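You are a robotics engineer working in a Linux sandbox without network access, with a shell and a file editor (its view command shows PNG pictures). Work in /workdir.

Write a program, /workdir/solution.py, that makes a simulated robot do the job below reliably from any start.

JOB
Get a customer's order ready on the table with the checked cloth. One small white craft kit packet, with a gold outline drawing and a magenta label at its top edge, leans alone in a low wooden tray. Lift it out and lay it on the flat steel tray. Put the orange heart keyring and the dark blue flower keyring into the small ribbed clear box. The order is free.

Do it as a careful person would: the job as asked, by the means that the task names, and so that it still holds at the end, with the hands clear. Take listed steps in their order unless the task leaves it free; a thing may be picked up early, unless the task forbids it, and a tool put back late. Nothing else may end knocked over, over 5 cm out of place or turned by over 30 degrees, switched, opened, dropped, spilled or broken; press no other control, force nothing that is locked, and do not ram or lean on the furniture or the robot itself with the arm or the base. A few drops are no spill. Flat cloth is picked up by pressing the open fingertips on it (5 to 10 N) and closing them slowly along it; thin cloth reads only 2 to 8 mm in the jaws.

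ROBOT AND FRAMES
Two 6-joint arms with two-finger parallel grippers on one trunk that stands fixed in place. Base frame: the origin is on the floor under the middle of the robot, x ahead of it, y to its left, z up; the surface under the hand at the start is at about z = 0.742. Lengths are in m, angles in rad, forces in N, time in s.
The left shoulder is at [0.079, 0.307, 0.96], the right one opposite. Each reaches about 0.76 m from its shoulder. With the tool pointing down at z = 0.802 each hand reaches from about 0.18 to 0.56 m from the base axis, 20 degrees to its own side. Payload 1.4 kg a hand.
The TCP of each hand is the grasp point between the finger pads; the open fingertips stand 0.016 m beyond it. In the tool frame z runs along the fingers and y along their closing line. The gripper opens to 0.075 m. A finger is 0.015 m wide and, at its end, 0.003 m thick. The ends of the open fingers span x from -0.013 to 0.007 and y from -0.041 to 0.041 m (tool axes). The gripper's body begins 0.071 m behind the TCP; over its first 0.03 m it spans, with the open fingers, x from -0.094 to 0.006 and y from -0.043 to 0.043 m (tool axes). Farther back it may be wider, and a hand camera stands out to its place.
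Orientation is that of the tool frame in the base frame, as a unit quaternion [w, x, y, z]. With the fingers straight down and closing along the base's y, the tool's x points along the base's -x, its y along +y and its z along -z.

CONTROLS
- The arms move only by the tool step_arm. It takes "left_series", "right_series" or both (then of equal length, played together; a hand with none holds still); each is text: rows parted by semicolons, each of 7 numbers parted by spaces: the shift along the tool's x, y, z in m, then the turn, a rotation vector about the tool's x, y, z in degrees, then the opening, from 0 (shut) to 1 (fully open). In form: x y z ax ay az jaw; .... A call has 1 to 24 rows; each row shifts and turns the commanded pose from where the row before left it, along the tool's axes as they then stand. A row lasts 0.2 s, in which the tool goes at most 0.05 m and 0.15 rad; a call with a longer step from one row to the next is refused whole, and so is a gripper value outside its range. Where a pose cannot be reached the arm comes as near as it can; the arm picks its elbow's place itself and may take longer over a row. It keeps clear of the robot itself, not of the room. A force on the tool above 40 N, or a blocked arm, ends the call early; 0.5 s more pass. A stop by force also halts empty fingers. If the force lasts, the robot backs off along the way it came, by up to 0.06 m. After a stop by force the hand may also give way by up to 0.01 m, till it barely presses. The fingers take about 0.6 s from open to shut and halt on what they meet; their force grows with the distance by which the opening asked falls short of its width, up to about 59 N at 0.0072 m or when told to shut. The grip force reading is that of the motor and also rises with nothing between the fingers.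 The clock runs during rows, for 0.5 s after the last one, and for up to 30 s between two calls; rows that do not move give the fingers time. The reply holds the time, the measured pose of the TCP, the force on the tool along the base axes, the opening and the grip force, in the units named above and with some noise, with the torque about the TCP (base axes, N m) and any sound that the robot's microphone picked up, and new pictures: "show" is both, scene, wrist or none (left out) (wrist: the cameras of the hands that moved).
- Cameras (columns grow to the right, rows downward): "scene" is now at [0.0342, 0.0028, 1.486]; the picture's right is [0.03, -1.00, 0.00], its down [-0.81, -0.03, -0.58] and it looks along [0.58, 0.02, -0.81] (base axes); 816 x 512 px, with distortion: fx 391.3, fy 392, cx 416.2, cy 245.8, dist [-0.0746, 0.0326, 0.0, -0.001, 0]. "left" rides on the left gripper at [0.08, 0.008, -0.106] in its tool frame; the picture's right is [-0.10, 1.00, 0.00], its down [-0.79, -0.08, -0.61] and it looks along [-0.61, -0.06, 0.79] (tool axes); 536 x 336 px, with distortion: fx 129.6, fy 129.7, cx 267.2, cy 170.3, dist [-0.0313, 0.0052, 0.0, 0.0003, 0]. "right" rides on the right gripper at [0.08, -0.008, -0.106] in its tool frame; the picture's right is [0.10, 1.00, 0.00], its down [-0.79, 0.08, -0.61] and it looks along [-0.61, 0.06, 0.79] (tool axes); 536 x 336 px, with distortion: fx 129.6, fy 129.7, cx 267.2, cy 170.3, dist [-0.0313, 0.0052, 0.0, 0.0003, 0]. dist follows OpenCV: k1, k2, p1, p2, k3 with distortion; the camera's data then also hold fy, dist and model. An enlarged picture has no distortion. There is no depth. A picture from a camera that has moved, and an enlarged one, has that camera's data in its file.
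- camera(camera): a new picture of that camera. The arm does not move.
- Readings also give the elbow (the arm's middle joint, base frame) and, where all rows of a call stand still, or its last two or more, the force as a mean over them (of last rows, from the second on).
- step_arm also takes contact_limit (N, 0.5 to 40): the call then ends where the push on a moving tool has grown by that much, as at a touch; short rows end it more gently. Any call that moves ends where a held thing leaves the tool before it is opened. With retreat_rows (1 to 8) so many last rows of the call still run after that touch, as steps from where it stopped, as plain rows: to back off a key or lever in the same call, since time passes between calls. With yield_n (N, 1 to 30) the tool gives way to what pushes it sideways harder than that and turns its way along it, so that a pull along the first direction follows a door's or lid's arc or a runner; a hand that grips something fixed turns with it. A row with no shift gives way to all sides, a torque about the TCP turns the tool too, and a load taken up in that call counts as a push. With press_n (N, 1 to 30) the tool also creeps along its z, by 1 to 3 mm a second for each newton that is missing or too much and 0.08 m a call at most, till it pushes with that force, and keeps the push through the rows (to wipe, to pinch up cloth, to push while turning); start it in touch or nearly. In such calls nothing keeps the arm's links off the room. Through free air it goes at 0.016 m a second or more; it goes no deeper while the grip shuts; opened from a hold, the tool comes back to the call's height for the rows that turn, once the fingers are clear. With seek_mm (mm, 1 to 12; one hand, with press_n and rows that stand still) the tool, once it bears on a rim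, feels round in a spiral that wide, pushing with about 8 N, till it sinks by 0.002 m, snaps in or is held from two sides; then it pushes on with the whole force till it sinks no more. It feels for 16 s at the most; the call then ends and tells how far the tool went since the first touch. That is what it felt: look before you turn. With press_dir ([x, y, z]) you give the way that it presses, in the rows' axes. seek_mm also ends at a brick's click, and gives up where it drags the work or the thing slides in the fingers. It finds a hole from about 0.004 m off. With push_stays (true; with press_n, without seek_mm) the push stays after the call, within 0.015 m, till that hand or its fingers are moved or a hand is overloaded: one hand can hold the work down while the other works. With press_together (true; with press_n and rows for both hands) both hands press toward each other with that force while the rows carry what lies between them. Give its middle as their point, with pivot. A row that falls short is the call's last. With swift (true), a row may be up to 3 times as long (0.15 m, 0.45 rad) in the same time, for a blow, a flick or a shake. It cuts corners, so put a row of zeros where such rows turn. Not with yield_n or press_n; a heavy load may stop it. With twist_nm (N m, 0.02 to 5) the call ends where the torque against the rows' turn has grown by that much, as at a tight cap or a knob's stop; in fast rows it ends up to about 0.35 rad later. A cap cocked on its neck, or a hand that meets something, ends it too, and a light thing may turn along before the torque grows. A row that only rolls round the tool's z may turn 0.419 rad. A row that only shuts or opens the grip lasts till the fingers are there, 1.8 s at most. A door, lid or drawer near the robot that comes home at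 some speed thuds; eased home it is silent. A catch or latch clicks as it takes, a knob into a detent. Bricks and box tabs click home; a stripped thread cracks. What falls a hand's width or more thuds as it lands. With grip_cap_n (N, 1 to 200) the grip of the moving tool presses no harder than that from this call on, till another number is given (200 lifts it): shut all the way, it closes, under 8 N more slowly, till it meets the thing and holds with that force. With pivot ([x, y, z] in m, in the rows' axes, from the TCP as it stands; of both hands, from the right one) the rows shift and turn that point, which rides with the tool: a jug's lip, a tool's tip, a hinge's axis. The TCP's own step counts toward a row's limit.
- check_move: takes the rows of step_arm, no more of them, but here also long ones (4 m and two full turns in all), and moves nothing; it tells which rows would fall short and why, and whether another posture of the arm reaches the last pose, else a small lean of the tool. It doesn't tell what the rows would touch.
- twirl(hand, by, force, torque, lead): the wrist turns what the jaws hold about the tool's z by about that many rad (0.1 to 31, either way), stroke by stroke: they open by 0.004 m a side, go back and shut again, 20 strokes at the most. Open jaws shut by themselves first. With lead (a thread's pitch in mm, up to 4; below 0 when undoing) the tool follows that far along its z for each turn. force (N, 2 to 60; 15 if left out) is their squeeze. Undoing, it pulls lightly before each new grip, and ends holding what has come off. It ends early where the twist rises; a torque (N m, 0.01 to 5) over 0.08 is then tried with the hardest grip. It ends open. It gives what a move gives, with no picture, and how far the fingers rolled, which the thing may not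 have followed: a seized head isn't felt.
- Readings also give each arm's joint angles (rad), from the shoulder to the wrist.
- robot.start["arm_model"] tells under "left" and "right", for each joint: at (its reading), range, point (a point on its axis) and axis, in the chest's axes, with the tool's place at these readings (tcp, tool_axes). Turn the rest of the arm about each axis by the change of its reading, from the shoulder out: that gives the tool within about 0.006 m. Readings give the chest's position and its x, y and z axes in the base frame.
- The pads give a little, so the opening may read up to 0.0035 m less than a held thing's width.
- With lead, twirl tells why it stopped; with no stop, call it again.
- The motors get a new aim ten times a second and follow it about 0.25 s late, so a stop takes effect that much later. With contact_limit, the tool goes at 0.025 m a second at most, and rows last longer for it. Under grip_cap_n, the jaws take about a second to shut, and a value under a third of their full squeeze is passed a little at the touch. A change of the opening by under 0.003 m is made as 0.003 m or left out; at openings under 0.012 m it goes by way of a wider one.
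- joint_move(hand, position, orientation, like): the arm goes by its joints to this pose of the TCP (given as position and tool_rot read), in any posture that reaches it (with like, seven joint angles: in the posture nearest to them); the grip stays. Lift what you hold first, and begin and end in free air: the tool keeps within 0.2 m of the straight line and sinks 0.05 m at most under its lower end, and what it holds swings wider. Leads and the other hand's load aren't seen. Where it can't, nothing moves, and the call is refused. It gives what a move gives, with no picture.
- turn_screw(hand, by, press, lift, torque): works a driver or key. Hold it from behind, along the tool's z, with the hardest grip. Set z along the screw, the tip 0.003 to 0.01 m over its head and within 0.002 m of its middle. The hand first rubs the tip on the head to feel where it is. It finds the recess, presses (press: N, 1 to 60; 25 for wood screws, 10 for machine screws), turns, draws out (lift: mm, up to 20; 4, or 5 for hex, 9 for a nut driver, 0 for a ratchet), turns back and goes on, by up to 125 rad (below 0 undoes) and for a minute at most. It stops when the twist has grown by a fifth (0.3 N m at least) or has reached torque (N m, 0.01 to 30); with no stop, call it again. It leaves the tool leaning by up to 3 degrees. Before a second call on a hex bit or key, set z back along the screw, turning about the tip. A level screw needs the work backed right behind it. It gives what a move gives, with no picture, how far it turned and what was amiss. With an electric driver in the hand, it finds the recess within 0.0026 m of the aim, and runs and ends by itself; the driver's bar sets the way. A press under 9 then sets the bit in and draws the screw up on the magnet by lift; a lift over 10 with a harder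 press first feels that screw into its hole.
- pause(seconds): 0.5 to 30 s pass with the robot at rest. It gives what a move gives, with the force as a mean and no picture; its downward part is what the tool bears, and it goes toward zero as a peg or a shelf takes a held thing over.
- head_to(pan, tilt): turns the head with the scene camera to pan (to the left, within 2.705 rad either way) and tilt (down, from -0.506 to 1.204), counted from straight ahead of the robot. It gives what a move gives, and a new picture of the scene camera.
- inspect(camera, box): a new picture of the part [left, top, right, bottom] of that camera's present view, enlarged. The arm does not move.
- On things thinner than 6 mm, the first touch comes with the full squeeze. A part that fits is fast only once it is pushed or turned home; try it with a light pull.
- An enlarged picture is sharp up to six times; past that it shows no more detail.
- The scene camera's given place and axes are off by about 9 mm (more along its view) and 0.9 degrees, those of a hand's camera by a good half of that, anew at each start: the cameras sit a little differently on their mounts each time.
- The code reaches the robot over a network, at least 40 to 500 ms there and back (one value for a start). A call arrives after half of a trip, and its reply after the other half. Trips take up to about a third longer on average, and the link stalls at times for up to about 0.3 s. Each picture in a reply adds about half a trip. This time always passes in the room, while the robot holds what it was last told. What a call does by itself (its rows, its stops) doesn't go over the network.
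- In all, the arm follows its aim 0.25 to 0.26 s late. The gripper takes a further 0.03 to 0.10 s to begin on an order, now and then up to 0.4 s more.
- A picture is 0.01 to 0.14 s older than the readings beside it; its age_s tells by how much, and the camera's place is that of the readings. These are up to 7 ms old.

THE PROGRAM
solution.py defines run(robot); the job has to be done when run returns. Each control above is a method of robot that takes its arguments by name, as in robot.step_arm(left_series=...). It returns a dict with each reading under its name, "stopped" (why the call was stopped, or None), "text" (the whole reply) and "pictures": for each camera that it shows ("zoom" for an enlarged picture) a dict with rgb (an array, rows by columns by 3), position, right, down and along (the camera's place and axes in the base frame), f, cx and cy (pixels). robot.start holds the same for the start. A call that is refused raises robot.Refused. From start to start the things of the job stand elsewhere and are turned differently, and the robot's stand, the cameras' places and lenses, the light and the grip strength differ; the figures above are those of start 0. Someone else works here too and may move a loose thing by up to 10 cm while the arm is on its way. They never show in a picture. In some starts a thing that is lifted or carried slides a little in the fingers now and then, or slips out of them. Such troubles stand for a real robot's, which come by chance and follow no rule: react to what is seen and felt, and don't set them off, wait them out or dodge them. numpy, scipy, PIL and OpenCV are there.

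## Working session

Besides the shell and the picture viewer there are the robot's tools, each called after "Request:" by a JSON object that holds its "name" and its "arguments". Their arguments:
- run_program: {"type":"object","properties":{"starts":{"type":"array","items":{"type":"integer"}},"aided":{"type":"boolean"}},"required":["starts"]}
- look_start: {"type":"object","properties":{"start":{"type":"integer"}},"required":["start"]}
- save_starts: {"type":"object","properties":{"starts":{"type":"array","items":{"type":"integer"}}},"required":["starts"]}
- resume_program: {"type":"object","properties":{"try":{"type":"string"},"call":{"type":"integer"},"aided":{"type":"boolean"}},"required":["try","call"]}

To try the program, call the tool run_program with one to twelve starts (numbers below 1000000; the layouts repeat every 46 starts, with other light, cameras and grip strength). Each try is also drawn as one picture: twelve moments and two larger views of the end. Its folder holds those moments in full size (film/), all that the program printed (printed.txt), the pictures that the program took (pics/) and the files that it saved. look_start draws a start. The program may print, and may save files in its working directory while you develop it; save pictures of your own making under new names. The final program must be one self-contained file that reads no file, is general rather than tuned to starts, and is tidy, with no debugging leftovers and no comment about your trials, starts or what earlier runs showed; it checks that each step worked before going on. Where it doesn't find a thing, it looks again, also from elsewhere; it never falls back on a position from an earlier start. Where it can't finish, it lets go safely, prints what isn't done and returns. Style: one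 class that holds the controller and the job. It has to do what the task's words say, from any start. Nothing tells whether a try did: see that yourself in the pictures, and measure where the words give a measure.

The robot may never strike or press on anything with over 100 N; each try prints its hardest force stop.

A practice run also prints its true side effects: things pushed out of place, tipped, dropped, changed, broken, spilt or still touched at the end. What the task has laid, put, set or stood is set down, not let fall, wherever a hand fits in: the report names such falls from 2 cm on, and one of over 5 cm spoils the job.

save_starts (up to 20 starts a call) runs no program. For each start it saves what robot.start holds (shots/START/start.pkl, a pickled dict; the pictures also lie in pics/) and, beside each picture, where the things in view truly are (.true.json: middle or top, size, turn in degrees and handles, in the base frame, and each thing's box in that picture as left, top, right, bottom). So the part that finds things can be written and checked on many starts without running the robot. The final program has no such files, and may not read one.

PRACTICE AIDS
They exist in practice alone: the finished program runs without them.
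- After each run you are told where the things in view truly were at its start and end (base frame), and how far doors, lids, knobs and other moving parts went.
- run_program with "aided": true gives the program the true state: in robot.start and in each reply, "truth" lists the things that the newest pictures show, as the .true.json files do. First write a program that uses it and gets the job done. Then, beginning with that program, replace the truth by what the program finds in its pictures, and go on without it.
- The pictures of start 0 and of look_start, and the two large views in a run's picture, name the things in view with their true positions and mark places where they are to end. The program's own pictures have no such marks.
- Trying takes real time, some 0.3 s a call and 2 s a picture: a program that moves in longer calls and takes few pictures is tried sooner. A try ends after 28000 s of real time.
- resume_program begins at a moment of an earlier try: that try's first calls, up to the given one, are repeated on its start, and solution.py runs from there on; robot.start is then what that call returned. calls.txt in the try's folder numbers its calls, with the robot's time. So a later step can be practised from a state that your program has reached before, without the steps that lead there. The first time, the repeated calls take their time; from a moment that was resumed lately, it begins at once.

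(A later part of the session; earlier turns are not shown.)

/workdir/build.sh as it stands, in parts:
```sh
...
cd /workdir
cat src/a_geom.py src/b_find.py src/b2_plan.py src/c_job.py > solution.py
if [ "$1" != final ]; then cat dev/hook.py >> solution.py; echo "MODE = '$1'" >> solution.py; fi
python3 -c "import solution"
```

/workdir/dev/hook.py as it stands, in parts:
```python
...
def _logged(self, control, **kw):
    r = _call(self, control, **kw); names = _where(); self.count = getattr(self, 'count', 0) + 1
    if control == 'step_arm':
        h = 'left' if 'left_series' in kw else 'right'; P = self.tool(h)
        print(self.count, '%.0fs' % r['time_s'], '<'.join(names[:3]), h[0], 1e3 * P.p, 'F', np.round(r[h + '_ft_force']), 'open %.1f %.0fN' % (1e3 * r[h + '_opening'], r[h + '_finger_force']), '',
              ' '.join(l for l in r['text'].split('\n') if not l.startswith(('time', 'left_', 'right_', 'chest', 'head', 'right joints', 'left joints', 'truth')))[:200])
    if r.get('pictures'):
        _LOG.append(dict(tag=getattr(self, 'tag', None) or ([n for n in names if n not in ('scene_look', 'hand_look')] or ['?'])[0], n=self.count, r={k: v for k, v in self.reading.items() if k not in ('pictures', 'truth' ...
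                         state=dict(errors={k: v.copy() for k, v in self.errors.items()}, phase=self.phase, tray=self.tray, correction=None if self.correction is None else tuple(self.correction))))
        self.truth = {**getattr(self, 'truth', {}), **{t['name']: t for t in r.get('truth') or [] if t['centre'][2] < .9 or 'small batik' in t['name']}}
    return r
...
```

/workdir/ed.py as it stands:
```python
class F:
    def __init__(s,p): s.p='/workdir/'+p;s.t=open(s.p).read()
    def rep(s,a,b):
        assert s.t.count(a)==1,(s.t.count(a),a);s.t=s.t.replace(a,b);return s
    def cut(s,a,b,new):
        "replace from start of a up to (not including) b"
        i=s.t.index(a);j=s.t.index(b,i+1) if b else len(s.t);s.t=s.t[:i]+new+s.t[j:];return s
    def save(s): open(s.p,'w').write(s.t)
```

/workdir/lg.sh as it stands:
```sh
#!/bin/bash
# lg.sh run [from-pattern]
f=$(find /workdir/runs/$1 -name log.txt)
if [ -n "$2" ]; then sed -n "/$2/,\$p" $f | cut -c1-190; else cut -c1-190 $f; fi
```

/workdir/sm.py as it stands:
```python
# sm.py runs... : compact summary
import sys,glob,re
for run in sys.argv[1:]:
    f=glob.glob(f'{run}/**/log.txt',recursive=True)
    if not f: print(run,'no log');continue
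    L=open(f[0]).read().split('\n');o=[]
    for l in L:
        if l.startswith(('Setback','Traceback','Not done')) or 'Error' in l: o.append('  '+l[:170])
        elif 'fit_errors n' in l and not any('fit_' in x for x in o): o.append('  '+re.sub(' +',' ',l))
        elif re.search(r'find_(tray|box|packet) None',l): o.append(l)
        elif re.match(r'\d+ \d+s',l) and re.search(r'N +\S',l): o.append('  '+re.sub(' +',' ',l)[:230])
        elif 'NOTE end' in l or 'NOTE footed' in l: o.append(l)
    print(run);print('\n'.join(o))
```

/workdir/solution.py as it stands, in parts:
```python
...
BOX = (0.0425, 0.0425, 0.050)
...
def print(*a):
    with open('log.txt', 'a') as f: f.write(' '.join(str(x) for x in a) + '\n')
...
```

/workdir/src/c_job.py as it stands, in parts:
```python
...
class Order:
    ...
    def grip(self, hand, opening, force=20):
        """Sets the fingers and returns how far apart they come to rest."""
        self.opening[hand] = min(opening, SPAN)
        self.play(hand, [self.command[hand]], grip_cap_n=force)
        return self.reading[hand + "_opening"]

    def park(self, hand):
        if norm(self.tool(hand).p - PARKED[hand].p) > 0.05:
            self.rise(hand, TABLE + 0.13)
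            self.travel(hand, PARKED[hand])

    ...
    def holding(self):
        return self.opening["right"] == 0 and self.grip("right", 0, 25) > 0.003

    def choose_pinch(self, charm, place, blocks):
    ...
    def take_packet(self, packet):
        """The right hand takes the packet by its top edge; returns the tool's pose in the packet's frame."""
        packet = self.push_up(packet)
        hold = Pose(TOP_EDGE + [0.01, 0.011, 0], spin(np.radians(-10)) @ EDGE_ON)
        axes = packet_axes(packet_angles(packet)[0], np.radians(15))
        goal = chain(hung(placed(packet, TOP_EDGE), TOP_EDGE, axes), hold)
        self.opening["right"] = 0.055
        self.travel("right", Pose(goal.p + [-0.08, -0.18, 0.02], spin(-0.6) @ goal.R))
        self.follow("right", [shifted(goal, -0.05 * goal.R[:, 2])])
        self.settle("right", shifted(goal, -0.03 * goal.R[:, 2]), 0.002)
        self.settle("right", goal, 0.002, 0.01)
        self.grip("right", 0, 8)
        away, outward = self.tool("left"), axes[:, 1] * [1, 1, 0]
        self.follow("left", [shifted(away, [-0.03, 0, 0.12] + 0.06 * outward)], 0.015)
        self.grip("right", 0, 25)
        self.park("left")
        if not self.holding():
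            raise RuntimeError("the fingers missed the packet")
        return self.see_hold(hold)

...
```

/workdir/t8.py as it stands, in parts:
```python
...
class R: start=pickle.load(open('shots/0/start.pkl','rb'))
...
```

Request:
{"name": "run_program", "arguments": {"starts": [13,7,4,2,3,5,6,8], "aided": true}}

```text
start 13: the program ran to its end; ended at 155 s after 93 calls; force stops 0; side effects: none; picture: runs/012_start13/film.png
truly, at the start (base frame, m): bird small batik kit middle [0.479, 0.217, 0.827], turned 180.0 degrees; bun tray middle [0.45, 0.0, 0.751], turned 180.0 degrees; heart keyring middle [0.314, -0.272, 0.745], turned -22.0 degrees; ribbed clear box middle [0.437, -0.333, 0.767], turned -131.0 degrees; flower keyring middle [0.493, -0.198, 0.745], turned 33.0 degrees; wooden small kit tray middle [0.46, 0.22, 0.82], turned 180.0 degrees; wooden big kit tray middle [0.635, 0.515, 1.03], turned 180.0 degrees; fish large batik kit middle [0.635, 0.477, 1.106], turned 180.0 degrees; flower large batik kit middle [0.635, 0.469, 1.111], turned 180.0 degrees; butterfly large batik kit middle [0.635, 0.486, 1.104], turned 180.0 degrees; turtle large batik kit middle [0.635, 0.46, 1.119], turned 180.0 degrees; heart keyring middle [0.638, -0.136, 0.949], turned -141.0 degrees; star keyring middle [0.685, -0.194, 0.949], turned -141.0 degrees; framed drawing middle [0.7, 0.275, 0.93], turned 118.0 degrees; pegboard stand middle [0.706, -0.205, 1.06], turned 129.0 degrees; flower keyring middle [0.728, -0.25, 0.949], turned -141.0 degrees
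truly, at the end (base frame, m): bird small batik kit middle [0.478, 0.217, 0.827], turned 180.0 degrees; bun tray middle [0.45, 0.0, 0.751], turned 180.0 degrees; heart keyring middle [0.437, -0.332, 0.749], turned -132.0 degrees; ribbed clear box middle [0.437, -0.333, 0.767], turned -131.0 degrees; flower keyring middle [0.444, -0.319, 0.756], turned 9.0 degrees; wooden small kit tray middle [0.46, 0.22, 0.82], turned 180.0 degrees; framed drawing middle [0.7, 0.275, 0.93], turned 118.0 degrees; heart keyring middle [0.638, -0.136, 0.949], turned -141.0 degrees; bamboo shelf middle [0.725, 0.245, 0.985], turned 180.0 degrees; wooden big kit tray middle [0.635, 0.515, 1.03], turned 180.0 degrees; star keyring middle [0.685, -0.194, 0.949], turned -141.0 degrees; star keyring middle [0.639, -0.138, 1.169], turned -141.0 degrees; flower large batik kit middle [0.635, 0.469, 1.111], turned 180.0 degrees; turtle large batik kit middle [0.635, 0.46, 1.119], turned 180.0 degrees; fish large batik kit middle [0.635, 0.477, 1.106], turned 180.0 degrees; pegboard stand middle [0.706, -0.205, 1.06], turned 129.0 degrees

start 7: the program ran to its end; ended at 295 s after 153 calls; force stops 1, the hardest at 40 N; side effects: bird small batik kit was let fall 2 cm into its place; picture: runs/012_start7/film.png
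truly, at the start (base frame, m): bird small batik kit middle [0.58, 0.317, 0.827], turned 180.0 degrees; bun tray middle [0.55, 0.1, 0.751], turned 180.0 degrees; heart keyring middle [0.446, -0.076, 0.745], turned 86.0 degrees; ribbed clear box middle [0.453, -0.227, 0.767], turned 99.0 degrees; flower keyring middle [0.592, -0.038, 0.745], turned -99.0 degrees; wooden small kit tray middle [0.56, 0.32, 0.82], turned 180.0 degrees; heart keyring middle [0.738, -0.036, 0.949], turned -141.0 degrees
truly, at the end (base frame, m): bird small batik kit middle [0.58, 0.325, 0.827], turned -178.0 degrees; bun tray middle [0.555, 0.119, 0.751], turned -178.0 degrees; heart keyring middle [0.447, -0.229, 0.749], turned 96.0 degrees; ribbed clear box middle [0.452, -0.227, 0.767], turned 99.0 degrees; flower keyring middle [0.638, 0.003, 0.745], turned -82.0 degrees; wooden small kit tray middle [0.558, 0.327, 0.82], turned -178.0 degrees; framed drawing middle [0.8, 0.375, 0.93], turned 118.0 degrees; heart keyring middle [0.738, -0.036, 0.949], turned -141.0 degrees; bamboo shelf middle [0.825, 0.345, 0.985], turned 180.0 degrees; wooden big kit tray middle [0.735, 0.615, 1.03], turned 180.0 degrees; star keyring middle [0.785, -0.094, 0.949], turned -141.0 degrees; star keyring middle [0.739, -0.038, 1.169], turned -141.0 degrees; turtle large batik kit middle [0.735, 0.56, 1.119], turned 180.0 degrees; flower large batik kit middle [0.735, 0.569, 1.111], turned 180.0 degrees; fish large batik kit middle [0.735, 0.577, 1.106], turned 180.0 degrees; butterfly large batik kit middle [0.735, 0.586, 1.104], turned 180.0 degrees

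start 4: the program ran to its end; ended at 176 s after 96 calls; force stops 0; side effects: none; picture: runs/012_start4/film.png
truly, at the start (base frame, m): bird small batik kit middle [0.579, 0.217, 0.827], turned 180.0 degrees; bun tray middle [0.55, 0.0, 0.751], turned 180.0 degrees; heart keyring middle [0.463, -0.156, 0.745], turned -121.0 degrees; ribbed clear box middle [0.476, -0.26, 0.767], turned 86.0 degrees; flower keyring middle [0.587, -0.259, 0.745], turned -3.0 degrees; wooden small kit tray middle [0.56, 0.22, 0.82], turned 180.0 degrees; heart keyring middle [0.738, -0.136, 0.949], turned -141.0 degrees
truly, at the end (base frame, m): bird small batik kit middle [0.579, 0.217, 0.827], turned 180.0 degrees; bun tray middle [0.55, 0.0, 0.751], turned 180.0 degrees; heart keyring middle [0.473, -0.262, 0.749], turned -89.0 degrees; ribbed clear box middle [0.476, -0.26, 0.767], turned 86.0 degrees; flower keyring middle [0.482, -0.26, 0.755], turned -88.0 degrees; wooden small kit tray middle [0.56, 0.22, 0.82], turned 180.0 degrees

start 2: the program ran to its end; ended at 219 s after 127 calls; force stops 0; side effects: none; picture: runs/012_start2/film.png
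truly, at the start (base frame, m): bird small batik kit middle [0.58, 0.267, 0.827], turned 180.0 degrees; bun tray middle [0.55, 0.05, 0.751], turned 180.0 degrees; heart keyring middle [0.446, -0.171, 0.745], turned 135.0 degrees; ribbed clear box middle [0.535, -0.279, 0.767], turned -120.0 degrees; flower keyring middle [0.56, -0.12, 0.745], turned 73.0 degrees; wooden small kit tray middle [0.56, 0.27, 0.82], turned 180.0 degrees
truly, at the end (base frame, m): bird small batik kit middle [0.547, 0.039, 0.764], turned 90.0 degrees; bun tray middle [0.549, 0.05, 0.751], turned 180.0 degrees; heart keyring middle [0.546, -0.281, 0.749], turned 146.0 degrees; ribbed clear box middle [0.547, -0.285, 0.767], turned -118.0 degrees; flower keyring middle [0.568, -0.289, 0.756], turned 150.0 degrees; wooden small kit tray middle [0.56, 0.27, 0.82], turned 180.0 degrees

start 3: the program ran to its end; ended at 167 s after 97 calls; force stops 0; side effects: small batik kit is still touched; picture: runs/012_start3/film.png
truly, at the start (base frame, m): bird small batik kit middle [0.58, 0.267, 0.827], turned 180.0 degrees; bun tray middle [0.55, 0.05, 0.751], turned 180.0 degrees; heart keyring middle [0.506, -0.151, 0.745], turned -55.0 degrees; ribbed clear box middle [0.475, -0.27, 0.767], turned 144.0 degrees; flower keyring middle [0.596, -0.202, 0.745], turned 135.0 degrees; wooden small kit tray middle [0.56, 0.27, 0.82], turned 180.0 degrees
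truly, at the end (base frame, m): bird small batik kit middle [0.582, 0.257, 0.862], turned 180.0 degrees; bun tray middle [0.55, 0.05, 0.751], turned 180.0 degrees; heart keyring middle [0.551, -0.323, 0.749], turned -33.0 degrees; ribbed clear box middle [0.552, -0.321, 0.767], turned 145.0 degrees; flower keyring middle [0.552, -0.321, 0.756], turned 73.0 degrees; wooden small kit tray middle [0.56, 0.27, 0.82], turned 180.0 degrees; framed drawing middle [0.8, 0.325, 0.93], turned 118.0 degrees; heart keyring middle [0.738, -0.086, 0.949], turned -141.0 degrees; bamboo shelf middle [0.825, 0.295, 0.985], turned 180.0 degrees; wooden big kit tray middle [0.735, 0.565, 1.03], turned 180.0 degrees; star keyring middle [0.785, -0.144, 0.949], turned -141.0 degrees; star keyring middle [0.739, -0.088, 1.169], turned -141.0 degrees; turtle large batik kit middle [0.735, 0.51, 1.119], turned 180.0 degrees; flower large batik kit middle [0.735, 0.519, 1.111], turned 180.0 degrees; fish large batik kit middle [0.735, 0.527, 1.106], turned 180.0 degrees; butterfly large batik kit middle [0.735, 0.536, 1.104], turned 180.0 degrees

start 5: the program ran to its end; ended at 159 s after 90 calls; force stops 0; side effects: small batik kit is still touched; picture: runs/012_start5/film.png
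truly, at the start (base frame, m): bird small batik kit middle [0.53, 0.267, 0.827], turned 180.0 degrees; bun tray middle [0.5, 0.05, 0.751], turned 180.0 degrees; heart keyring middle [0.421, -0.158, 0.745], turned 19.0 degrees; ribbed clear box middle [0.525, -0.281, 0.767], turned 161.0 degrees; flower keyring middle [0.514, -0.136, 0.745], turned 157.0 degrees; wooden small kit tray middle [0.51, 0.27, 0.82], turned 180.0 degrees; heart keyring middle [0.688, -0.086, 0.949], turned -141.0 degrees; wooden big kit tray middle [0.685, 0.565, 1.03], turned 180.0 degrees; flower large batik kit middle [0.685, 0.519, 1.111], turned 180.0 degrees; fish large batik kit middle [0.685, 0.527, 1.106], turned 180.0 degrees; butterfly large batik kit middle [0.685, 0.536, 1.104], turned 180.0 degrees; turtle large batik kit middle [0.685, 0.51, 1.119], turned 180.0 degrees; star keyring middle [0.735, -0.144, 0.949], turned -141.0 degrees
truly, at the end (base frame, m): bird small batik kit middle [0.531, 0.256, 0.859], turned 178.0 degrees; bun tray middle [0.5, 0.05, 0.751], turned 180.0 degrees; heart keyring middle [0.527, -0.281, 0.749], turned 161.0 degrees; ribbed clear box middle [0.525, -0.281, 0.767], turned 161.0 degrees; flower keyring middle [0.521, -0.28, 0.756], turned 91.0 degrees; wooden small kit tray middle [0.51, 0.27, 0.82], turned 180.0 degrees; framed drawing middle [0.75, 0.325, 0.93], turned 118.0 degrees; heart keyring middle [0.688, -0.086, 0.949], turned -141.0 degrees; bamboo shelf middle [0.775, 0.295, 0.985], turned 180.0 degrees; wooden big kit tray middle [0.685, 0.565, 1.03], turned 180.0 degrees; star keyring middle [0.735, -0.144, 0.949], turned -141.0 degrees; star keyring middle [0.689, -0.088, 1.169], turned -141.0 degrees; turtle large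 batik kit middle [0.685, 0.51, 1.119], turned 180.0 degrees; flower large batik kit middle [0.685, 0.519, 1.111], turned 180.0 degrees; fish large batik kit middle [0.685, 0.527, 1.106], turned 180.0 degrees; butterfly large batik kit middle [0.685, 0.536, 1.104], turned 180.0 degrees

start 6: the program ran to its end; ended at 206 s after 123 calls; force stops 0; side effects: small batik kit is still touched; small batik kit does not stay where it was left; picture: runs/012_start6/film.png
truly, at the start (base frame, m): bird small batik kit middle [0.529, 0.217, 0.827], turned 180.0 degrees; bun tray middle [0.5, 0.0, 0.751], turned 180.0 degrees; heart keyring middle [0.368, -0.153, 0.745], turned 63.0 degrees; ribbed clear box middle [0.427, -0.254, 0.767], turned -174.0 degrees; flower keyring middle [0.542, -0.156, 0.745], turned -1.0 degrees; heart keyring middle [0.688, -0.136, 0.949], turned -141.0 degrees; star keyring middle [0.735, -0.194, 0.949], turned -141.0 degrees; wooden big kit tray middle [0.685, 0.515, 1.03], turned 180.0 degrees; wooden small kit tray middle [0.51, 0.22, 0.82], turned 180.0 degrees; star keyring middle [0.689, -0.138, 1.169], turned -141.0 degrees; butterfly large batik kit middle [0.685, 0.486, 1.104], turned 180.0 degrees; fish large batik kit middle [0.685, 0.477, 1.106], turned 180.0 degrees; flower large batik kit middle [0.685, 0.469, 1.111], turned 180.0 degrees; turtle large batik kit middle [0.685, 0.46, 1.119], turned 180.0 degrees; pegboard stand middle [0.756, -0.205, 1.06], turned 129.0 degrees; flower keyring middle [0.778, -0.25, 0.949], turned -141.0 degrees
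truly, at the end (base frame, m): bird small batik kit middle [0.532, 0.192, 0.842], turned 179.0 degrees; bun tray middle [0.5, 0.0, 0.751], turned 180.0 degrees; heart keyring middle [0.428, -0.248, 0.749], turned 7.0 degrees; ribbed clear box middle [0.427, -0.254, 0.767], turned -174.0 degrees; flower keyring middle [0.418, -0.245, 0.755], turned 36.0 degrees; wooden small kit tray middle [0.51, 0.22, 0.82], turned 180.0 degrees; framed drawing middle [0.75, 0.275, 0.93], turned 118.0 degrees; heart keyring middle [0.688, -0.136, 0.949], turned -141.0 degrees; bamboo shelf middle [0.775, 0.245, 0.985], turned 180.0 degrees; wooden big kit tray middle [0.685, 0.515, 1.03], turned 180.0 degrees; star keyring middle [0.735, -0.194, 0.949], turned -141.0 degrees; star keyring middle [0.689, -0.138, 1.169], turned -141.0 degrees; turtle large batik kit middle [0.685, 0.46, 1.119], turned 180.0 degrees; flower large batik kit middle [0.685, 0.469, 1.111], turned 180.0 degrees; fish large batik kit middle [0.685, 0.477, 1.106], turned 180.0 degrees; butterfly large batik kit middle [0.685, 0.486, 1.104], turned 180.0 degrees

start 8: the program ran to its end; ended at 149 s after 89 calls; force stops 0; side effects: bird small batik kit was let fall 3 cm into its place; picture: runs/012_start8/film.png
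truly, at the start (base frame, m): bird small batik kit middle [0.53, 0.267, 0.827], turned 180.0 degrees; bun tray middle [0.5, 0.05, 0.751], turned 180.0 degrees; heart keyring middle [0.442, -0.126, 0.745], turned -149.0 degrees; ribbed clear box middle [0.382, -0.298, 0.767], turned -120.0 degrees; flower keyring middle [0.542, -0.193, 0.745], turned -49.0 degrees; wooden small kit tray middle [0.51, 0.27, 0.82], turned 180.0 degrees; heart keyring middle [0.688, -0.086, 0.949], turned -141.0 degrees; star keyring middle [0.735, -0.144, 0.949], turned -141.0 degrees; wooden big kit tray middle [0.685, 0.565, 1.03], turned 180.0 degrees; flower large batik kit middle [0.685, 0.519, 1.111], turned 180.0 degrees; turtle large batik kit middle [0.685, 0.51, 1.119], turned 180.0 degrees; fish large batik kit middle [0.685, 0.527, 1.106], turned 180.0 degrees; butterfly large batik kit middle [0.685, 0.536, 1.104], turned 180.0 degrees; pegboard stand middle [0.756, -0.155, 1.06], turned 129.0 degrees; flower keyring middle [0.778, -0.2, 0.949], turned -141.0 degrees
truly, at the end (base frame, m): bird small batik kit middle [0.531, 0.267, 0.827], turned 180.0 degrees; bun tray middle [0.5, 0.05, 0.751], turned 180.0 degrees; heart keyring middle [0.384, -0.3, 0.749], turned -29.0 degrees; ribbed clear box middle [0.382, -0.298, 0.767], turned -120.0 degrees; flower keyring middle [0.385, -0.297, 0.756], turned -102.0 degrees; wooden small kit tray middle [0.51, 0.27, 0.82], turned 180.0 degrees; framed drawing middle [0.75, 0.325, 0.93], turned 118.0 degrees; heart keyring middle [0.688, -0.086, 0.949], turned -141.0 degrees; bamboo shelf middle [0.775, 0.295, 0.985], turned 180.0 degrees; wooden big kit tray middle [0.685, 0.565, 1.03], turned 180.0 degrees; star keyring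 middle [0.735, -0.144, 0.949], turned -141.0 degrees; star keyring middle [0.689, -0.088, 1.169], turned -141.0 degrees; flower large batik kit middle [0.685, 0.519, 1.111], turned 180.0 degrees; turtle large batik kit middle [0.685, 0.51, 1.119], turned 180.0 degrees; fish large batik kit middle [0.685, 0.527, 1.106], turned 180.0 degrees; butterfly large batik kit middle [0.685, 0.536, 1.104], turned 180.0 degrees
```

```bash
cd /workdir && python3 sm.py runs/012_* | grep -v "fit_errors\|NOTE end" | sed 's/; the commanded pose.*//' | cut -c1-175
```

```text
runs/012_start13
  90 152s follow<take_packet<serve_packet l [454.9 251.7 853.2] F [-0. -1. -3.] open 0.0 44N stopped in row 5 (right hand): the held thing left the tool
  Setback: the left hand was stopped: stopped in row 5 (right hand): the held thing left the tool
runs/012_start2
  Setback: the fingers missed the orange heart keyring
  72 123s follow<drop_charm<stow r [ 530.9 -287. 770.3] F [ 3. -1. -0.] open 11.0 0N stopped in row 5 (right hand): the held thing left the tool
  Setback: the right hand was stopped: stopped in row 5 (right hand): the held thing left the tool
runs/012_start3
  94 164s follow<take_packet<serve_packet l [550.4 302.4 866.6] F [-1. -1. 0.] open 0.0 34N stopped in row 6 (right hand): the held thing left the tool
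  Setback: the left hand was stopped: stopped in row 6 (right hand): the held thing left the tool
runs/012_start4
  Setback: the fingers missed the dark blue flower keyring
  Setback: the fingers missed the dark blue flower keyring
  Setback: the left hand can't reach that far
runs/012_start5
  87 155s follow<take_packet<serve_packet l [508.6 301.4 852.7] F [ 0. -0. 1.] open 0.0 39N stopped in row 5 (right hand): the held thing left the tool
  Setback: the left hand was stopped: stopped in row 5 (right hand): the held thing left the tool
runs/012_start6
  Setback: the fingers missed the dark blue flower keyring
  Setback: the fingers missed the dark blue flower keyring
  120 202s follow<take_packet<serve_packet l [504. 256.1 858.3] F [ 0. -1. 0.] open 0.0 38N stopped in row 6 (right hand): the held thing left the tool
  Setback: the left hand was stopped: stopped in row 6 (right hand): the held thing left the tool
runs/012_start7
  Setback: the fingers missed the dark blue flower keyring
  Setback: the fingers missed the dark blue flower keyring
  Setback: the fingers missed the dark blue flower keyring
  106 205s grip<pick_charm<stow r [599.3 -14. 760.6] F [ 4. 2. -0.] open 47.7 0N stops so far: 1, the hardest at 40 N stopped in row 1 (right hand): the force on the tool pass
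  Setback: the right hand was stopped: stopped in row 1 (right hand): the force on the tool passed its limit at 40 N (the readings are from after the stop); the commanded p
  107 208s follow<rise<park r [601.6 -12.5 879.1] F [12. 5. 0.] open 11.8 0N stops so far: 1, the hardest at 40 N
  108 213s follow<travel<park r [ 317.7 -514.1 962.9] F [ 3. -2. 0.] open 0.0 0N stops so far: 1, the hardest at 40 N
  109 215s follow<travel<park r [ 198.9 -515.9 977.8] F [ 1. -3. 2.] open 0.0 0N stops so far: 1, the hardest at 40 N
  113 226s follow<travel<pick_charm r [ 599.8 -191.5 868.1] F [-9. -2. -1.] open 50.9 0N stops so far: 1, the hardest at 40 N
  114 228s follow<travel<pick_charm r [597. -11.1 833.1] F [-5. -2. 1.] open 50.9 0N stops so far: 1, the hardest at 40 N
  117 230s follow<settle<pick_charm r [599.1 -13.3 774.4] F [-8. -5. 2.] open 50.9 0N stops so far: 1, the hardest at 40 N
  118 231s follow<settle<pick_charm r [598.4 -12.5 772.2] F [-2. -1. 1.] open 50.9 0N stops so far: 1, the hardest at 40 N
  119 232s follow<settle<pick_charm r [599.3 -13.4 768.2] F [-5. -3. 5.] open 50.7 0N stops so far: 1, the hardest at 40 N
  120 234s follow<settle<pick_charm r [602.6 -13.6 767.9] F [-8. -6. 7.] open 50.9 0N stops so far: 1, the hardest at 40 N
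  121 235s follow<settle<pick_charm r [600.9 -14. 757.6] F [-5. -5. 6.] open 50.7 0N stops so far: 1, the hardest at 40 N
  122 236s follow<settle<pick_charm r [600.5 -13.3 759.7] F [10. 2. -1.] open 50.7 0N stops so far: 1, the hardest at 40 N
  123 239s grip<pick_charm<stow r [599.5 -12.1 762.5] F [ 6. 2. -1.] open 10.6 0N stops so far: 1, the hardest at 40 N stopped in row 1 (right hand): the held thing left the t
  Setback: the right hand was stopped: stopped in row 1 (right hand): the held thing left the tool
  124 240s follow<rise<park r [599.6 -13.1 871. ] F [-7. -3. -3.] open 0.0 20N stops so far: 1, the hardest at 40 N
  125 246s follow<travel<park r [ 317.1 -516.4 961.7] F [ 4. -3. 2.] open 0.0 20N stops so far: 1, the hardest at 40 N
  126 247s follow<travel<park r [ 199.9 -518. 979.7] F [-0. 1. -1.] open 0.0 20N stops so far: 1, the hardest at 40 N
  130 253s follow<travel<push_up l [557.5 387.5 918.1] F [-15. -2. -4.] open 0.0 46N stops so far: 1, the hardest at 40 N
  131 255s follow<push_up<take_packet l [554.8 385.2 823.2] F [7. 2. 1.] open 0.0 45N stops so far: 1, the hardest at 40 N
  132 256s follow<push_up<take_packet l [557.1 385.1 809.9] F [8. 2. 7.] open 0.0 46N stops so far: 1, the hardest at 40 N
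  133 258s follow<push_up<take_packet l [558. 375.3 809.8] F [1. 4. 7.] open 0.0 46N stops so far: 1, the hardest at 40 N
  135 261s follow<push_up<take_packet l [562.8 347.4 812.1] F [ 0. 6. 10.] open 0.0 46N stops so far: 1, the hardest at 40 N
  137 264s follow<push_up<take_packet l [562.7 332.5 814.1] F [-7. 6. 10.] open 0.0 46N stops so far: 1, the hardest at 40 N
  139 267s follow<push_up<take_packet l [562.2 320.7 811.3] F [-4. 6. 8.] open 0.0 46N stops so far: 1, the hardest at 40 N
  141 273s follow<travel<take_packet r [ 531.5 -346.8 966.9] F [ 2. -0. 3.] open 55.3 0N stops so far: 1, the hardest at 40 N
  142 278s follow<travel<take_packet r [507.6 20.7 956.9] F [0. 0. 3.] open 55.3 0N stops so far: 1, the hardest at 40 N
  143 280s follow<take_packet<serve_packet r [581.3 153.7 952.5] F [-11. -7. 0.] open 55.3 0N stops so far: 1, the hardest at 40 N
  144 281s follow<settle<take_packet r [583.7 172.1 946.3] F [-4. -4. 2.] open 55.3 0N stops so far: 1, the hardest at 40 N
  145 283s follow<settle<take_packet r [585.9 203.2 941.3] F [-3. -2. 1.] open 55.3 0N stops so far: 1, the hardest at 40 N
  146 284s follow<settle<take_packet r [588.3 202.7 942.4] F [-7. -6. 1.] open 55.3 0N stops so far: 1, the hardest at 40 N
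  147 285s follow<settle<take_packet r [586.5 202.3 932.7] F [-6. -6. 2.] open 55.3 0N stops so far: 1, the hardest at 40 N
  148 286s follow<settle<take_packet r [587.1 202. 933.5] F [ 3. 4. -2.] open 55.3 0N stops so far: 1, the hardest at 40 N
  149 289s grip<take_packet<serve_packet r [587.9 200.6 932.5] F [ 1. 1. -1.] open 22.2 5N stops so far: 1, the hardest at 40 N
  150 291s follow<take_packet<serve_packet l [547.4 345.1 862.7] F [-0. -0. -0.] open 0.0 46N stops so far: 1, the hardest at 40 N stopped in row 6 (right hand): the held thin
  Setback: the left hand was stopped: stopped in row 6 (right hand): the held thing left the tool
runs/012_start8
  86 146s follow<take_packet<serve_packet l [499. 312.9 867.9] F [ 0. 1. -1.] open 0.0 37N stopped in row 6 (right hand): the held thing left the tool
  Setback: the left hand was stopped: stopped in row 6 (right hand): the held thing left the tool
```

```bash
cd /workdir
grep -h "grip<take_packet" runs/012_start*/log.txt | cut -c1-100; cat > dev/res.py <<'EOF'
import numpy as np
from scipy.spatial.transform import Rotation
def run(robot):
    f=open('log.txt','w');r=robot.start
    w,x,y,z=r['left_tool_rot'];R=Rotation.from_quat([x,y,z,w]).as_matrix()
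    def note(tag,r):
        t=[t for t in robot.camera(camera='scene')['truth'] if 'small batik' in t['name']]
        t=t[0] if t else dict(centre=[0,0,0],tilt=0)
        c=1e3*np.array(t['centre']);a=np.radians(t['tilt'])
        print(tag,'c',c.round(),t['tilt'],'top',np.round([c[1]-127.5*np.cos(a),c[2]+127.5*np.sin(a)]),'R',np.round(1e3*np.array(r['right_position'])),r['right_opening'],r['right_finger_force'],'L',np.round(1e3*np.array(r['left_position'])),(r['stopped'] or '')[:60],file=f,flush=True)
    note('before',r)
    note('grip',robot.step_arm(right_series='0 0 0 0 0 0 0',grip_cap_n=CAP))
    for k in range(N):
        d=R.T@np.array(STEP)
        note(k,robot.step_arm(left_series=';'.join(['%.4f %.4f %.4f 0 0 0 0'%tuple(d)]*ROWS)))
EOF
(cat dev/res.py; echo "CAP=8;N=9;ROWS=1;STEP=[-.003,.006,.012]") > solution.py; sed -n 84,87p runs/012_start8/calls.txt
```

```text
89 150s grip<take_packet<serve_packet r [495.3  95.  937.5] F [-1. -2.  0.] open 19.6 7N  
102 175s grip<take_packet<serve_packet r [589.9 141.7 928.2] F [ 5.  2. -0.] open 21.5 12N  
104 180s grip<take_packet<serve_packet r [589.1 140.6 923.5] F [ 3.  2. -0.] open 5.5 28N  
93 162s grip<take_packet<serve_packet r [591.8 149.1 934.8] F [ 0. -2.  2.] open 19.7 9N  
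86 153s grip<take_packet<serve_packet r [552.  141.9 935.5] F [-4. -4.  2.] open 19.6 7N  
119 200s grip<take_packet<serve_packet r [545.9  93.3 933.8] F [-3. -3.  1.] open 18.9 11N  
149 289s grip<take_packet<serve_packet r [587.9 200.6 932.5] F [ 1.  1. -1.] open 22.2 5N  stops so 
85 144s grip<take_packet<serve_packet r [543.8 158.1 930.9] F [-2. -2.  0.] open 19.5 8N  
84 140.2 s step_arm
85 143.7 s step_arm
86 146.1 s step_arm
87 148.7 s pause
```

Request:
{"name": "resume_program", "arguments": {"try": "runs/012_start8", "call": 84, "aided": true}}

```text
start 8: the program ran to its end; ended at 155 s after 21 calls; force stops 0; side effects: small batik kit is still touched; picture: runs/013_start8/film.png
truly, at the start (base frame, m): bird small batik kit middle [0.53, 0.267, 0.827], turned 180.0 degrees; bun tray middle [0.5, 0.05, 0.751], turned 180.0 degrees; heart keyring middle [0.442, -0.126, 0.745], turned -149.0 degrees; ribbed clear box middle [0.382, -0.298, 0.767], turned -120.0 degrees; flower keyring middle [0.542, -0.193, 0.745], turned -49.0 degrees; wooden small kit tray middle [0.51, 0.27, 0.82], turned 180.0 degrees; heart keyring middle [0.688, -0.086, 0.949], turned -141.0 degrees; star keyring middle [0.735, -0.144, 0.949], turned -141.0 degrees; wooden big kit tray middle [0.685, 0.565, 1.03], turned 180.0 degrees; flower large batik kit middle [0.685, 0.519, 1.111], turned 180.0 degrees; turtle large batik kit middle [0.685, 0.51, 1.119], turned 180.0 degrees; fish large batik kit middle [0.685, 0.527, 1.106], turned 180.0 degrees; butterfly large batik kit middle [0.685, 0.536, 1.104], turned 180.0 degrees; pegboard stand middle [0.756, -0.155, 1.06], turned 129.0 degrees; flower keyring middle [0.778, -0.2, 0.949], turned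 -141.0 degrees
truly, at the end (base frame, m): bird small batik kit middle [0.528, 0.259, 0.858], turned 180.0 degrees; bun tray middle [0.5, 0.05, 0.751], turned 180.0 degrees; heart keyring middle [0.384, -0.3, 0.749], turned -29.0 degrees; ribbed clear box middle [0.382, -0.298, 0.767], turned -120.0 degrees; flower keyring middle [0.385, -0.297, 0.756], turned -102.0 degrees; wooden small kit tray middle [0.51, 0.27, 0.82], turned 180.0 degrees; framed drawing middle [0.75, 0.325, 0.93], turned 118.0 degrees; heart keyring middle [0.688, -0.086, 0.949], turned -141.0 degrees; wooden big kit tray middle [0.685, 0.565, 1.03], turned 180.0 degrees; bamboo shelf middle [0.775, 0.295, 0.985], turned 180.0 degrees; turtle large batik kit middle [0.685, 0.51, 1.119], turned 180.0 degrees; flower large batik kit middle [0.685, 0.519, 1.111], turned 180.0 degrees; fish large batik kit middle [0.685, 0.527, 1.106], turned 180.0 degrees; butterfly large batik kit middle [0.685, 0.536, 1.104], turned 180.0 degrees; star keyring middle [0.735, -0.144, 0.949], turned -141.0 degrees; star keyring middle [0.689, -0.088, 1.169], turned -141.0 degrees
```

```bash
cd /workdir && ./lg.sh 013_start8
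```

```text
before c [530. 223. 845.] 48 top [138. 940.] R [534. 145. 931.] 0.0547 0.0 L [518. 282. 802.] 
grip c [531. 223. 845.] 48 top [138. 940.] R [535. 145. 927.] 0.0199 5.3 L [518. 282. 802.] 
0 c [530. 226. 845.] 46 top [137. 937.] R [535. 144. 924.] 0.0181 6.3 L [514. 286. 806.] 
1 c [529. 231. 848.] 42 top [136. 933.] R [534. 144. 923.] 0.0158 7.4 L [512. 290. 821.] 
2 c [530. 241. 840.] 45 top [151. 930.] R [535. 145. 926.] 0.0155 0.6 L [507. 296. 830.] 
3 c [528. 255. 852.] 34 top [149. 923.] R [535. 144. 923.] 0.0074 20.5 L [505. 303. 843.] 
4 c [528. 259. 858.] 31 top [150. 924.] R [535. 144. 923.] 0.0069 17.7 L [500. 307. 853.] 
5 c [528. 259. 858.] 31 top [150. 924.] R [535. 144. 923.] 0.0069 17.7 L [497. 313. 865.] 
6 c [528. 259. 858.] 31 top [150. 924.] R [535. 144. 923.] 0.0069 17.7 L [496. 318. 877.] 
7 c [528. 259. 858.] 31 top [150. 924.] R [535. 144. 923.] 0.0069 18.2 L [493. 326. 889.] 
8 c [528. 259. 858.] 31 top [150. 924.] R [535. 144. 923.] 0.0069 18.2 L [490. 332. 901.] 
```

```bash
cd /workdir && (cat dev/res.py; echo "CAP=25;N=9;ROWS=1;STEP=[-.003,.006,.012]") > solution.py
```

```text
(no output)
```

Request:
{"name": "resume_program", "arguments": {"try": "runs/012_start8", "call": 84, "aided": true}}

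```text
start 8: the program ran to its end; ended at 157 s after 21 calls; force stops 0; side effects: small batik kit is still touched; picture: runs/014_start8/film.png
truly, at the start (base frame, m): bird small batik kit middle [0.53, 0.267, 0.827], turned 180.0 degrees; bun tray middle [0.5, 0.05, 0.751], turned 180.0 degrees; heart keyring middle [0.442, -0.126, 0.745], turned -149.0 degrees; ribbed clear box middle [0.382, -0.298, 0.767], turned -120.0 degrees; flower keyring middle [0.542, -0.193, 0.745], turned -49.0 degrees; wooden small kit tray middle [0.51, 0.27, 0.82], turned 180.0 degrees; heart keyring middle [0.688, -0.086, 0.949], turned -141.0 degrees; star keyring middle [0.735, -0.144, 0.949], turned -141.0 degrees; wooden big kit tray middle [0.685, 0.565, 1.03], turned 180.0 degrees; flower large batik kit middle [0.685, 0.519, 1.111], turned 180.0 degrees; turtle large batik kit middle [0.685, 0.51, 1.119], turned 180.0 degrees; fish large batik kit middle [0.685, 0.527, 1.106], turned 180.0 degrees; butterfly large batik kit middle [0.685, 0.536, 1.104], turned 180.0 degrees; pegboard stand middle [0.756, -0.155, 1.06], turned 129.0 degrees; flower keyring middle [0.778, -0.2, 0.949], turned -141.0 degrees
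truly, at the end (base frame, m): bird small batik kit middle [0.523, 0.254, 0.88], turned -177.0 degrees; bun tray middle [0.5, 0.05, 0.751], turned 180.0 degrees; ribbed clear box middle [0.382, -0.298, 0.767], turned -120.0 degrees; wooden small kit tray middle [0.51, 0.27, 0.82], turned 180.0 degrees; framed drawing middle [0.75, 0.325, 0.93], turned 118.0 degrees; heart keyring middle [0.688, -0.086, 0.949], turned -141.0 degrees; wooden big kit tray middle [0.685, 0.565, 1.03], turned 180.0 degrees; bamboo shelf middle [0.775, 0.295, 0.985], turned 180.0 degrees; turtle large batik kit middle [0.685, 0.51, 1.119], turned 180.0 degrees; flower large batik kit middle [0.685, 0.519, 1.111], turned 180.0 degrees; fish large batik kit middle [0.685, 0.527, 1.106], turned 180.0 degrees; star keyring middle [0.735, -0.144, 0.949], turned -141.0 degrees; butterfly large batik kit middle [0.685, 0.536, 1.104], turned 180.0 degrees; star keyring middle [0.689, -0.088, 1.169], turned -141.0 degrees; pegboard stand middle [0.756, -0.155, 1.06], turned 129.0 degrees; mini easel middle [0.767, 0.365, 1.221], turned -90.0 degrees
```

```bash
cd /workdir && ./lg.sh 014_start8
```

```text
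before c [530. 223. 845.] 48 top [138. 940.] R [534. 145. 931.] 0.0547 0.0 L [518. 282. 802.] 
grip c [531. 225. 844.] 47 top [138. 937.] R [536. 144. 926.] 0.0175 23.3 L [519. 284. 802.] 
0 c [529. 231. 846.] 42 top [136. 931.] R [535. 143. 922.] 0.015 24.0 L [516. 292. 810.] 
1 c [528. 236. 850.] 38 top [136. 928.] R [535. 142. 919.] 0.0126 23.1 L [514. 299. 822.] 
2 c [527. 241. 855.] 33 top [134. 924.] R [535. 142. 917.] 0.0105 24.1 L [511. 305. 833.] 
3 c [525. 245. 860.] 29 top [133. 922.] R [535. 141. 916.] 0.0087 22.7 L [507. 310. 844.] 
4 c [524. 248. 866.] 25 top [132. 920.] R [535. 141. 915.] 0.0072 21.4 L [504. 314. 857.] 
5 c [522. 251. 873.] 21 top [132. 919.] R [534. 142. 914.] 0.006 22.6 L [502. 318. 869.] 
6 c [522. 253. 877.] 19 top [132. 919.] R [534. 142. 915.] 0.0056 25.1 L [497. 320. 877.] 
7 c [523. 253. 880.] 18 top [132. 919.] R [535. 142. 916.] 0.0056 26.0 L [493. 326. 889.] 
8 c [523. 254. 880.] 18 top [133. 919.] R [535. 142. 917.] 0.0056 25.6 L [491. 332. 901.] 
```

```bash
cd /workdir
python3 - <<'EOF'
from ed import F
f=F('src/c_job.py')
f.rep('''        self.grip("right", 0, 8)
''','''        self.grip("right", 0, 25)
''').rep('''        self.grip("right", 0, 25)
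        self.park("left")''','''        self.park("left")''').save()
f=F('dev/hook.py');f.rep("'left joints', 'truth'","'left joints', 'truth', 'stops so far'").save()
EOF
k(){ ./lg.sh $1 | sed -n '/squares_off/,/find_packet/p' | grep "find_charm [hf]\|grip<\|Setback\|find_box\|follow<drop" | sed 's/ stop.*//; s/<pick_charm<stow//; s/  */ /g' | awk '!s[$0]++' ; }; for s in 4 6; do echo == $s; k 012_start$s | grep -v "heart\|find_box"; done; echo == 7;  k 012_start7 | grep -v "heart\|find_box"| head -22;  echo == 2; k 012_start2 | grep -v flower | head -14; ./lg.sh 012_start4 | tail -5 | cut -c1-100
```

```text
== 4
 find_charm flower[ 602.1 -273.4 85.8]
31 62s grip r [ 473.9 -157.6 759. ] F [2. 1. 3.] open 42.9 20N 
37 71s follow<drop_charm<stow r [ 489.1 -263.2 774.4] F [ 1. -0. 2.] open 42.9 21N 
38 72s grip<drop_charm<stow r [ 488.3 -262.9 772.8] F [1. 0. 1.] open 49.9 0N 
39 74s follow<drop_charm<stow r [ 488.7 -262.7 851.5] F [-6. -0. -2.] open 49.9 0N 
 find_charm flower[ 602. -273.4 85.8]
 find_charm flower[ 602.2 -272.8 85.8]
50 96s grip r [ 599.8 -281. 756.9] F [-0. 0. 3.] open 0.0 1N 
51 98s grip r [ 609.2 -283.1 758.1] F [-0. -0. 3.] open 51.2 0N 
Setback: the fingers missed the dark blue flower keyring
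 find_charm flower[ 652.4 -255.4 354.5]
 find_charm flower[ 653. -255. 354.5]
62 123s grip r [ 647.4 -262. 758.8] F [-2. 1. 2.] open 0.0 4N 
63 124s grip r [ 635.7 -252.7 759.9] F [-3. -0. 3.] open 50.6 0N 
 find_charm flower[ 671.7 -237.5 45.8]
 find_charm flower[ 671.3 -238.2 43.5]
76 150s grip r [ 667.8 -242.7 758.3] F [-7. 0. 2.] open 39.4 16N 
82 158s follow<drop_charm<stow r [ 486. -262.8 778.9] F [1. 0. 2.] open 39.4 16N 
83 160s grip<drop_charm<stow r [ 483.9 -262.1 776.3] F [-3. -1. 2.] open 46.4 0N 
84 162s follow<drop_charm<stow r [ 485.8 -262. 857.6] F [ 4. 0. -2.] open 46.4 0N 
== 6
 find_charm flower[ 551.3 -168.7 16. ]
33 58s grip r [ 380. -156.5 759.4] F [2. 2. 3.] open 42.9 20N 
39 68s follow<drop_charm<stow r [ 439.2 -258.1 777. ] F [-3. 0. 1.] open 42.9 20N 
40 70s grip<drop_charm<stow r [ 439.4 -258.1 776.9] F [0. 0. 2.] open 49.9 0N 
41 72s follow<drop_charm<stow r [ 439.3 -257.7 856.9] F [-4. 0. -2.] open 49.9 0N 
 find_charm flower[ 551.2 -168.8 16. ]
 find_charm flower[ 552.3 -168.3 18.3]
58 97s grip r [ 550.3 -164. 765. ] F [-2. -0. 7.] open 0.0 15N 
59 98s grip r [ 550.6 -180.9 765.8] F [-4. -4. 9.] open 50.6 0N 
Setback: the fingers missed the dark blue flower keyring
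 find_charm flower[ 554.2 -169.7 18.3]
 find_charm flower[ 555. -169.6 18.3]
71 122s grip r [ 552.5 -166.9 763.6] F [-6. -1. 7.] open 0.0 22N 
72 123s grip r [ 552.9 -181.8 764.4] F [-1. -2. 8.] open 51.2 0N 
 find_charm flower[ 556.7 -170.2 306.3]
 find_charm flower[ 557.9 -170.3 306.3]
86 148s grip r [ 557.3 -170.9 759.9] F [-2. -0. 4.] open 39.4 19N 
93 157s follow<drop_charm<stow r [ 437.9 -258.1 772.6] F [-1. -0. 3.] open 39.4 20N 
94 158s grip<drop_charm<stow r [ 438. -258.2 773.4] F [-0. -0. 1.] open 46.4 0N 
95 160s follow<drop_charm<stow r [ 438.1 -257.4 852.5] F [-2. -0. -2.] open 46.4 0N 
== 7
 find_charm flower[580.4 -37.9 349.9]
32 64s grip r [445.8 -79.7 759.2] F [-3. -2. 3.] open 42.9 16N 
38 76s follow<drop_charm<stow r [ 448.6 -232.2 772.3] F [-6. -1. 2.] open 42.9 16N 
39 77s grip<drop_charm<stow r [ 447.7 -232.3 771.5] F [-0. 1. 1.] open 50.0 0N 
40 79s follow<drop_charm<stow r [ 450.1 -231.8 852.8] F [-0. -0. -2.] open 50.0 0N 
 find_charm flower[580.4 -37.8 349.9]
 find_charm flower[580.4 -37.5 352.2]
56 106s grip r [576.4 -42.9 760.8] F [-1. -0. 3.] open 0.0 0N 
57 108s grip r [567.3 -36.8 759. ] F [3. 3. 5.] open 50.9 0N 
Setback: the fingers missed the dark blue flower keyring
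 find_charm flower[599.7 -25.2 16. ]
 find_charm flower[599.5 -24.6 18.3]
71 137s grip r [600. -37.3 759.2] F [3. 1. 2.] open 0.0 47N 
72 138s grip r [602.7 -36.9 758.7] F [4. 0. 1.] open 50.5 0N 
 find_charm flower[602.2 -6.9 359. ]
 find_charm flower[601.5 -6.8 356.8]
89 173s grip r [604.2 -7.8 763.7] F [-5. -3. 6.] open 0.8 0N 
90 174s grip r [611.2 -13.8 764.7] F [-4. -3. 6.] open 50.5 0N 
 find_charm flower[602.5 -5.7 359. ]
 find_charm flower[601.6 -4.9 0. ]
106 205s grip r [599.3 -14. 760.6] F [ 4. 2. -0.] open 47.7 0N 
Setback: the right hand was
== 2
 find_box [ 534. -286. -29.9]
 find_charm heart[ 450.3 -171.5 224.6]
 find_charm heart[ 450.4 -170.5 224.6]
33 61s grip r [ 445.4 -174.2 760. ] F [ 1. -0. 3.] open 0.0 42N 
34 62s grip r [ 456.6 -183.8 761.2] F [-2. -2. 3.] open 62.5 0N 
Setback: the fingers missed the orange heart keyring
 find_charm heart[ 434.1 -257.7 231.5]
 find_charm heart[ 434.3 -257.6 226.9]
44 82s grip r [ 428.5 -262.9 757.8] F [-0. -1. 5.] open 43.0 17N 
 find_box [ 534. -287. -32.1]
50 90s follow<drop_charm<stow r [ 535.4 -287.3 775.9] F [0. 0. 1.] open 43.0 17N 
51 91s grip<drop_charm<stow r [ 531.5 -287.9 770.7] F [-2. -0. 1.] open 50.0 0N 
52 93s follow<drop_charm<stow r [ 534. -287.6 852.5] F [-2. 0. -0.] open 50.0 0N 
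 find_charm heart[ 545.4 -286.6 18.3]
   find_packet [596.5 213.7 827.9] [89.7 37.2] [81. 95.]
   find_packet [597.1 213.8 827.1] [89.6 37.2] [96. 95.]
Setback: the left hand can't reach that far
   NOTE failed [579. 217. 827.] 180.0 37
   NOTE end [579. 217. 827.] 180.0 37
```

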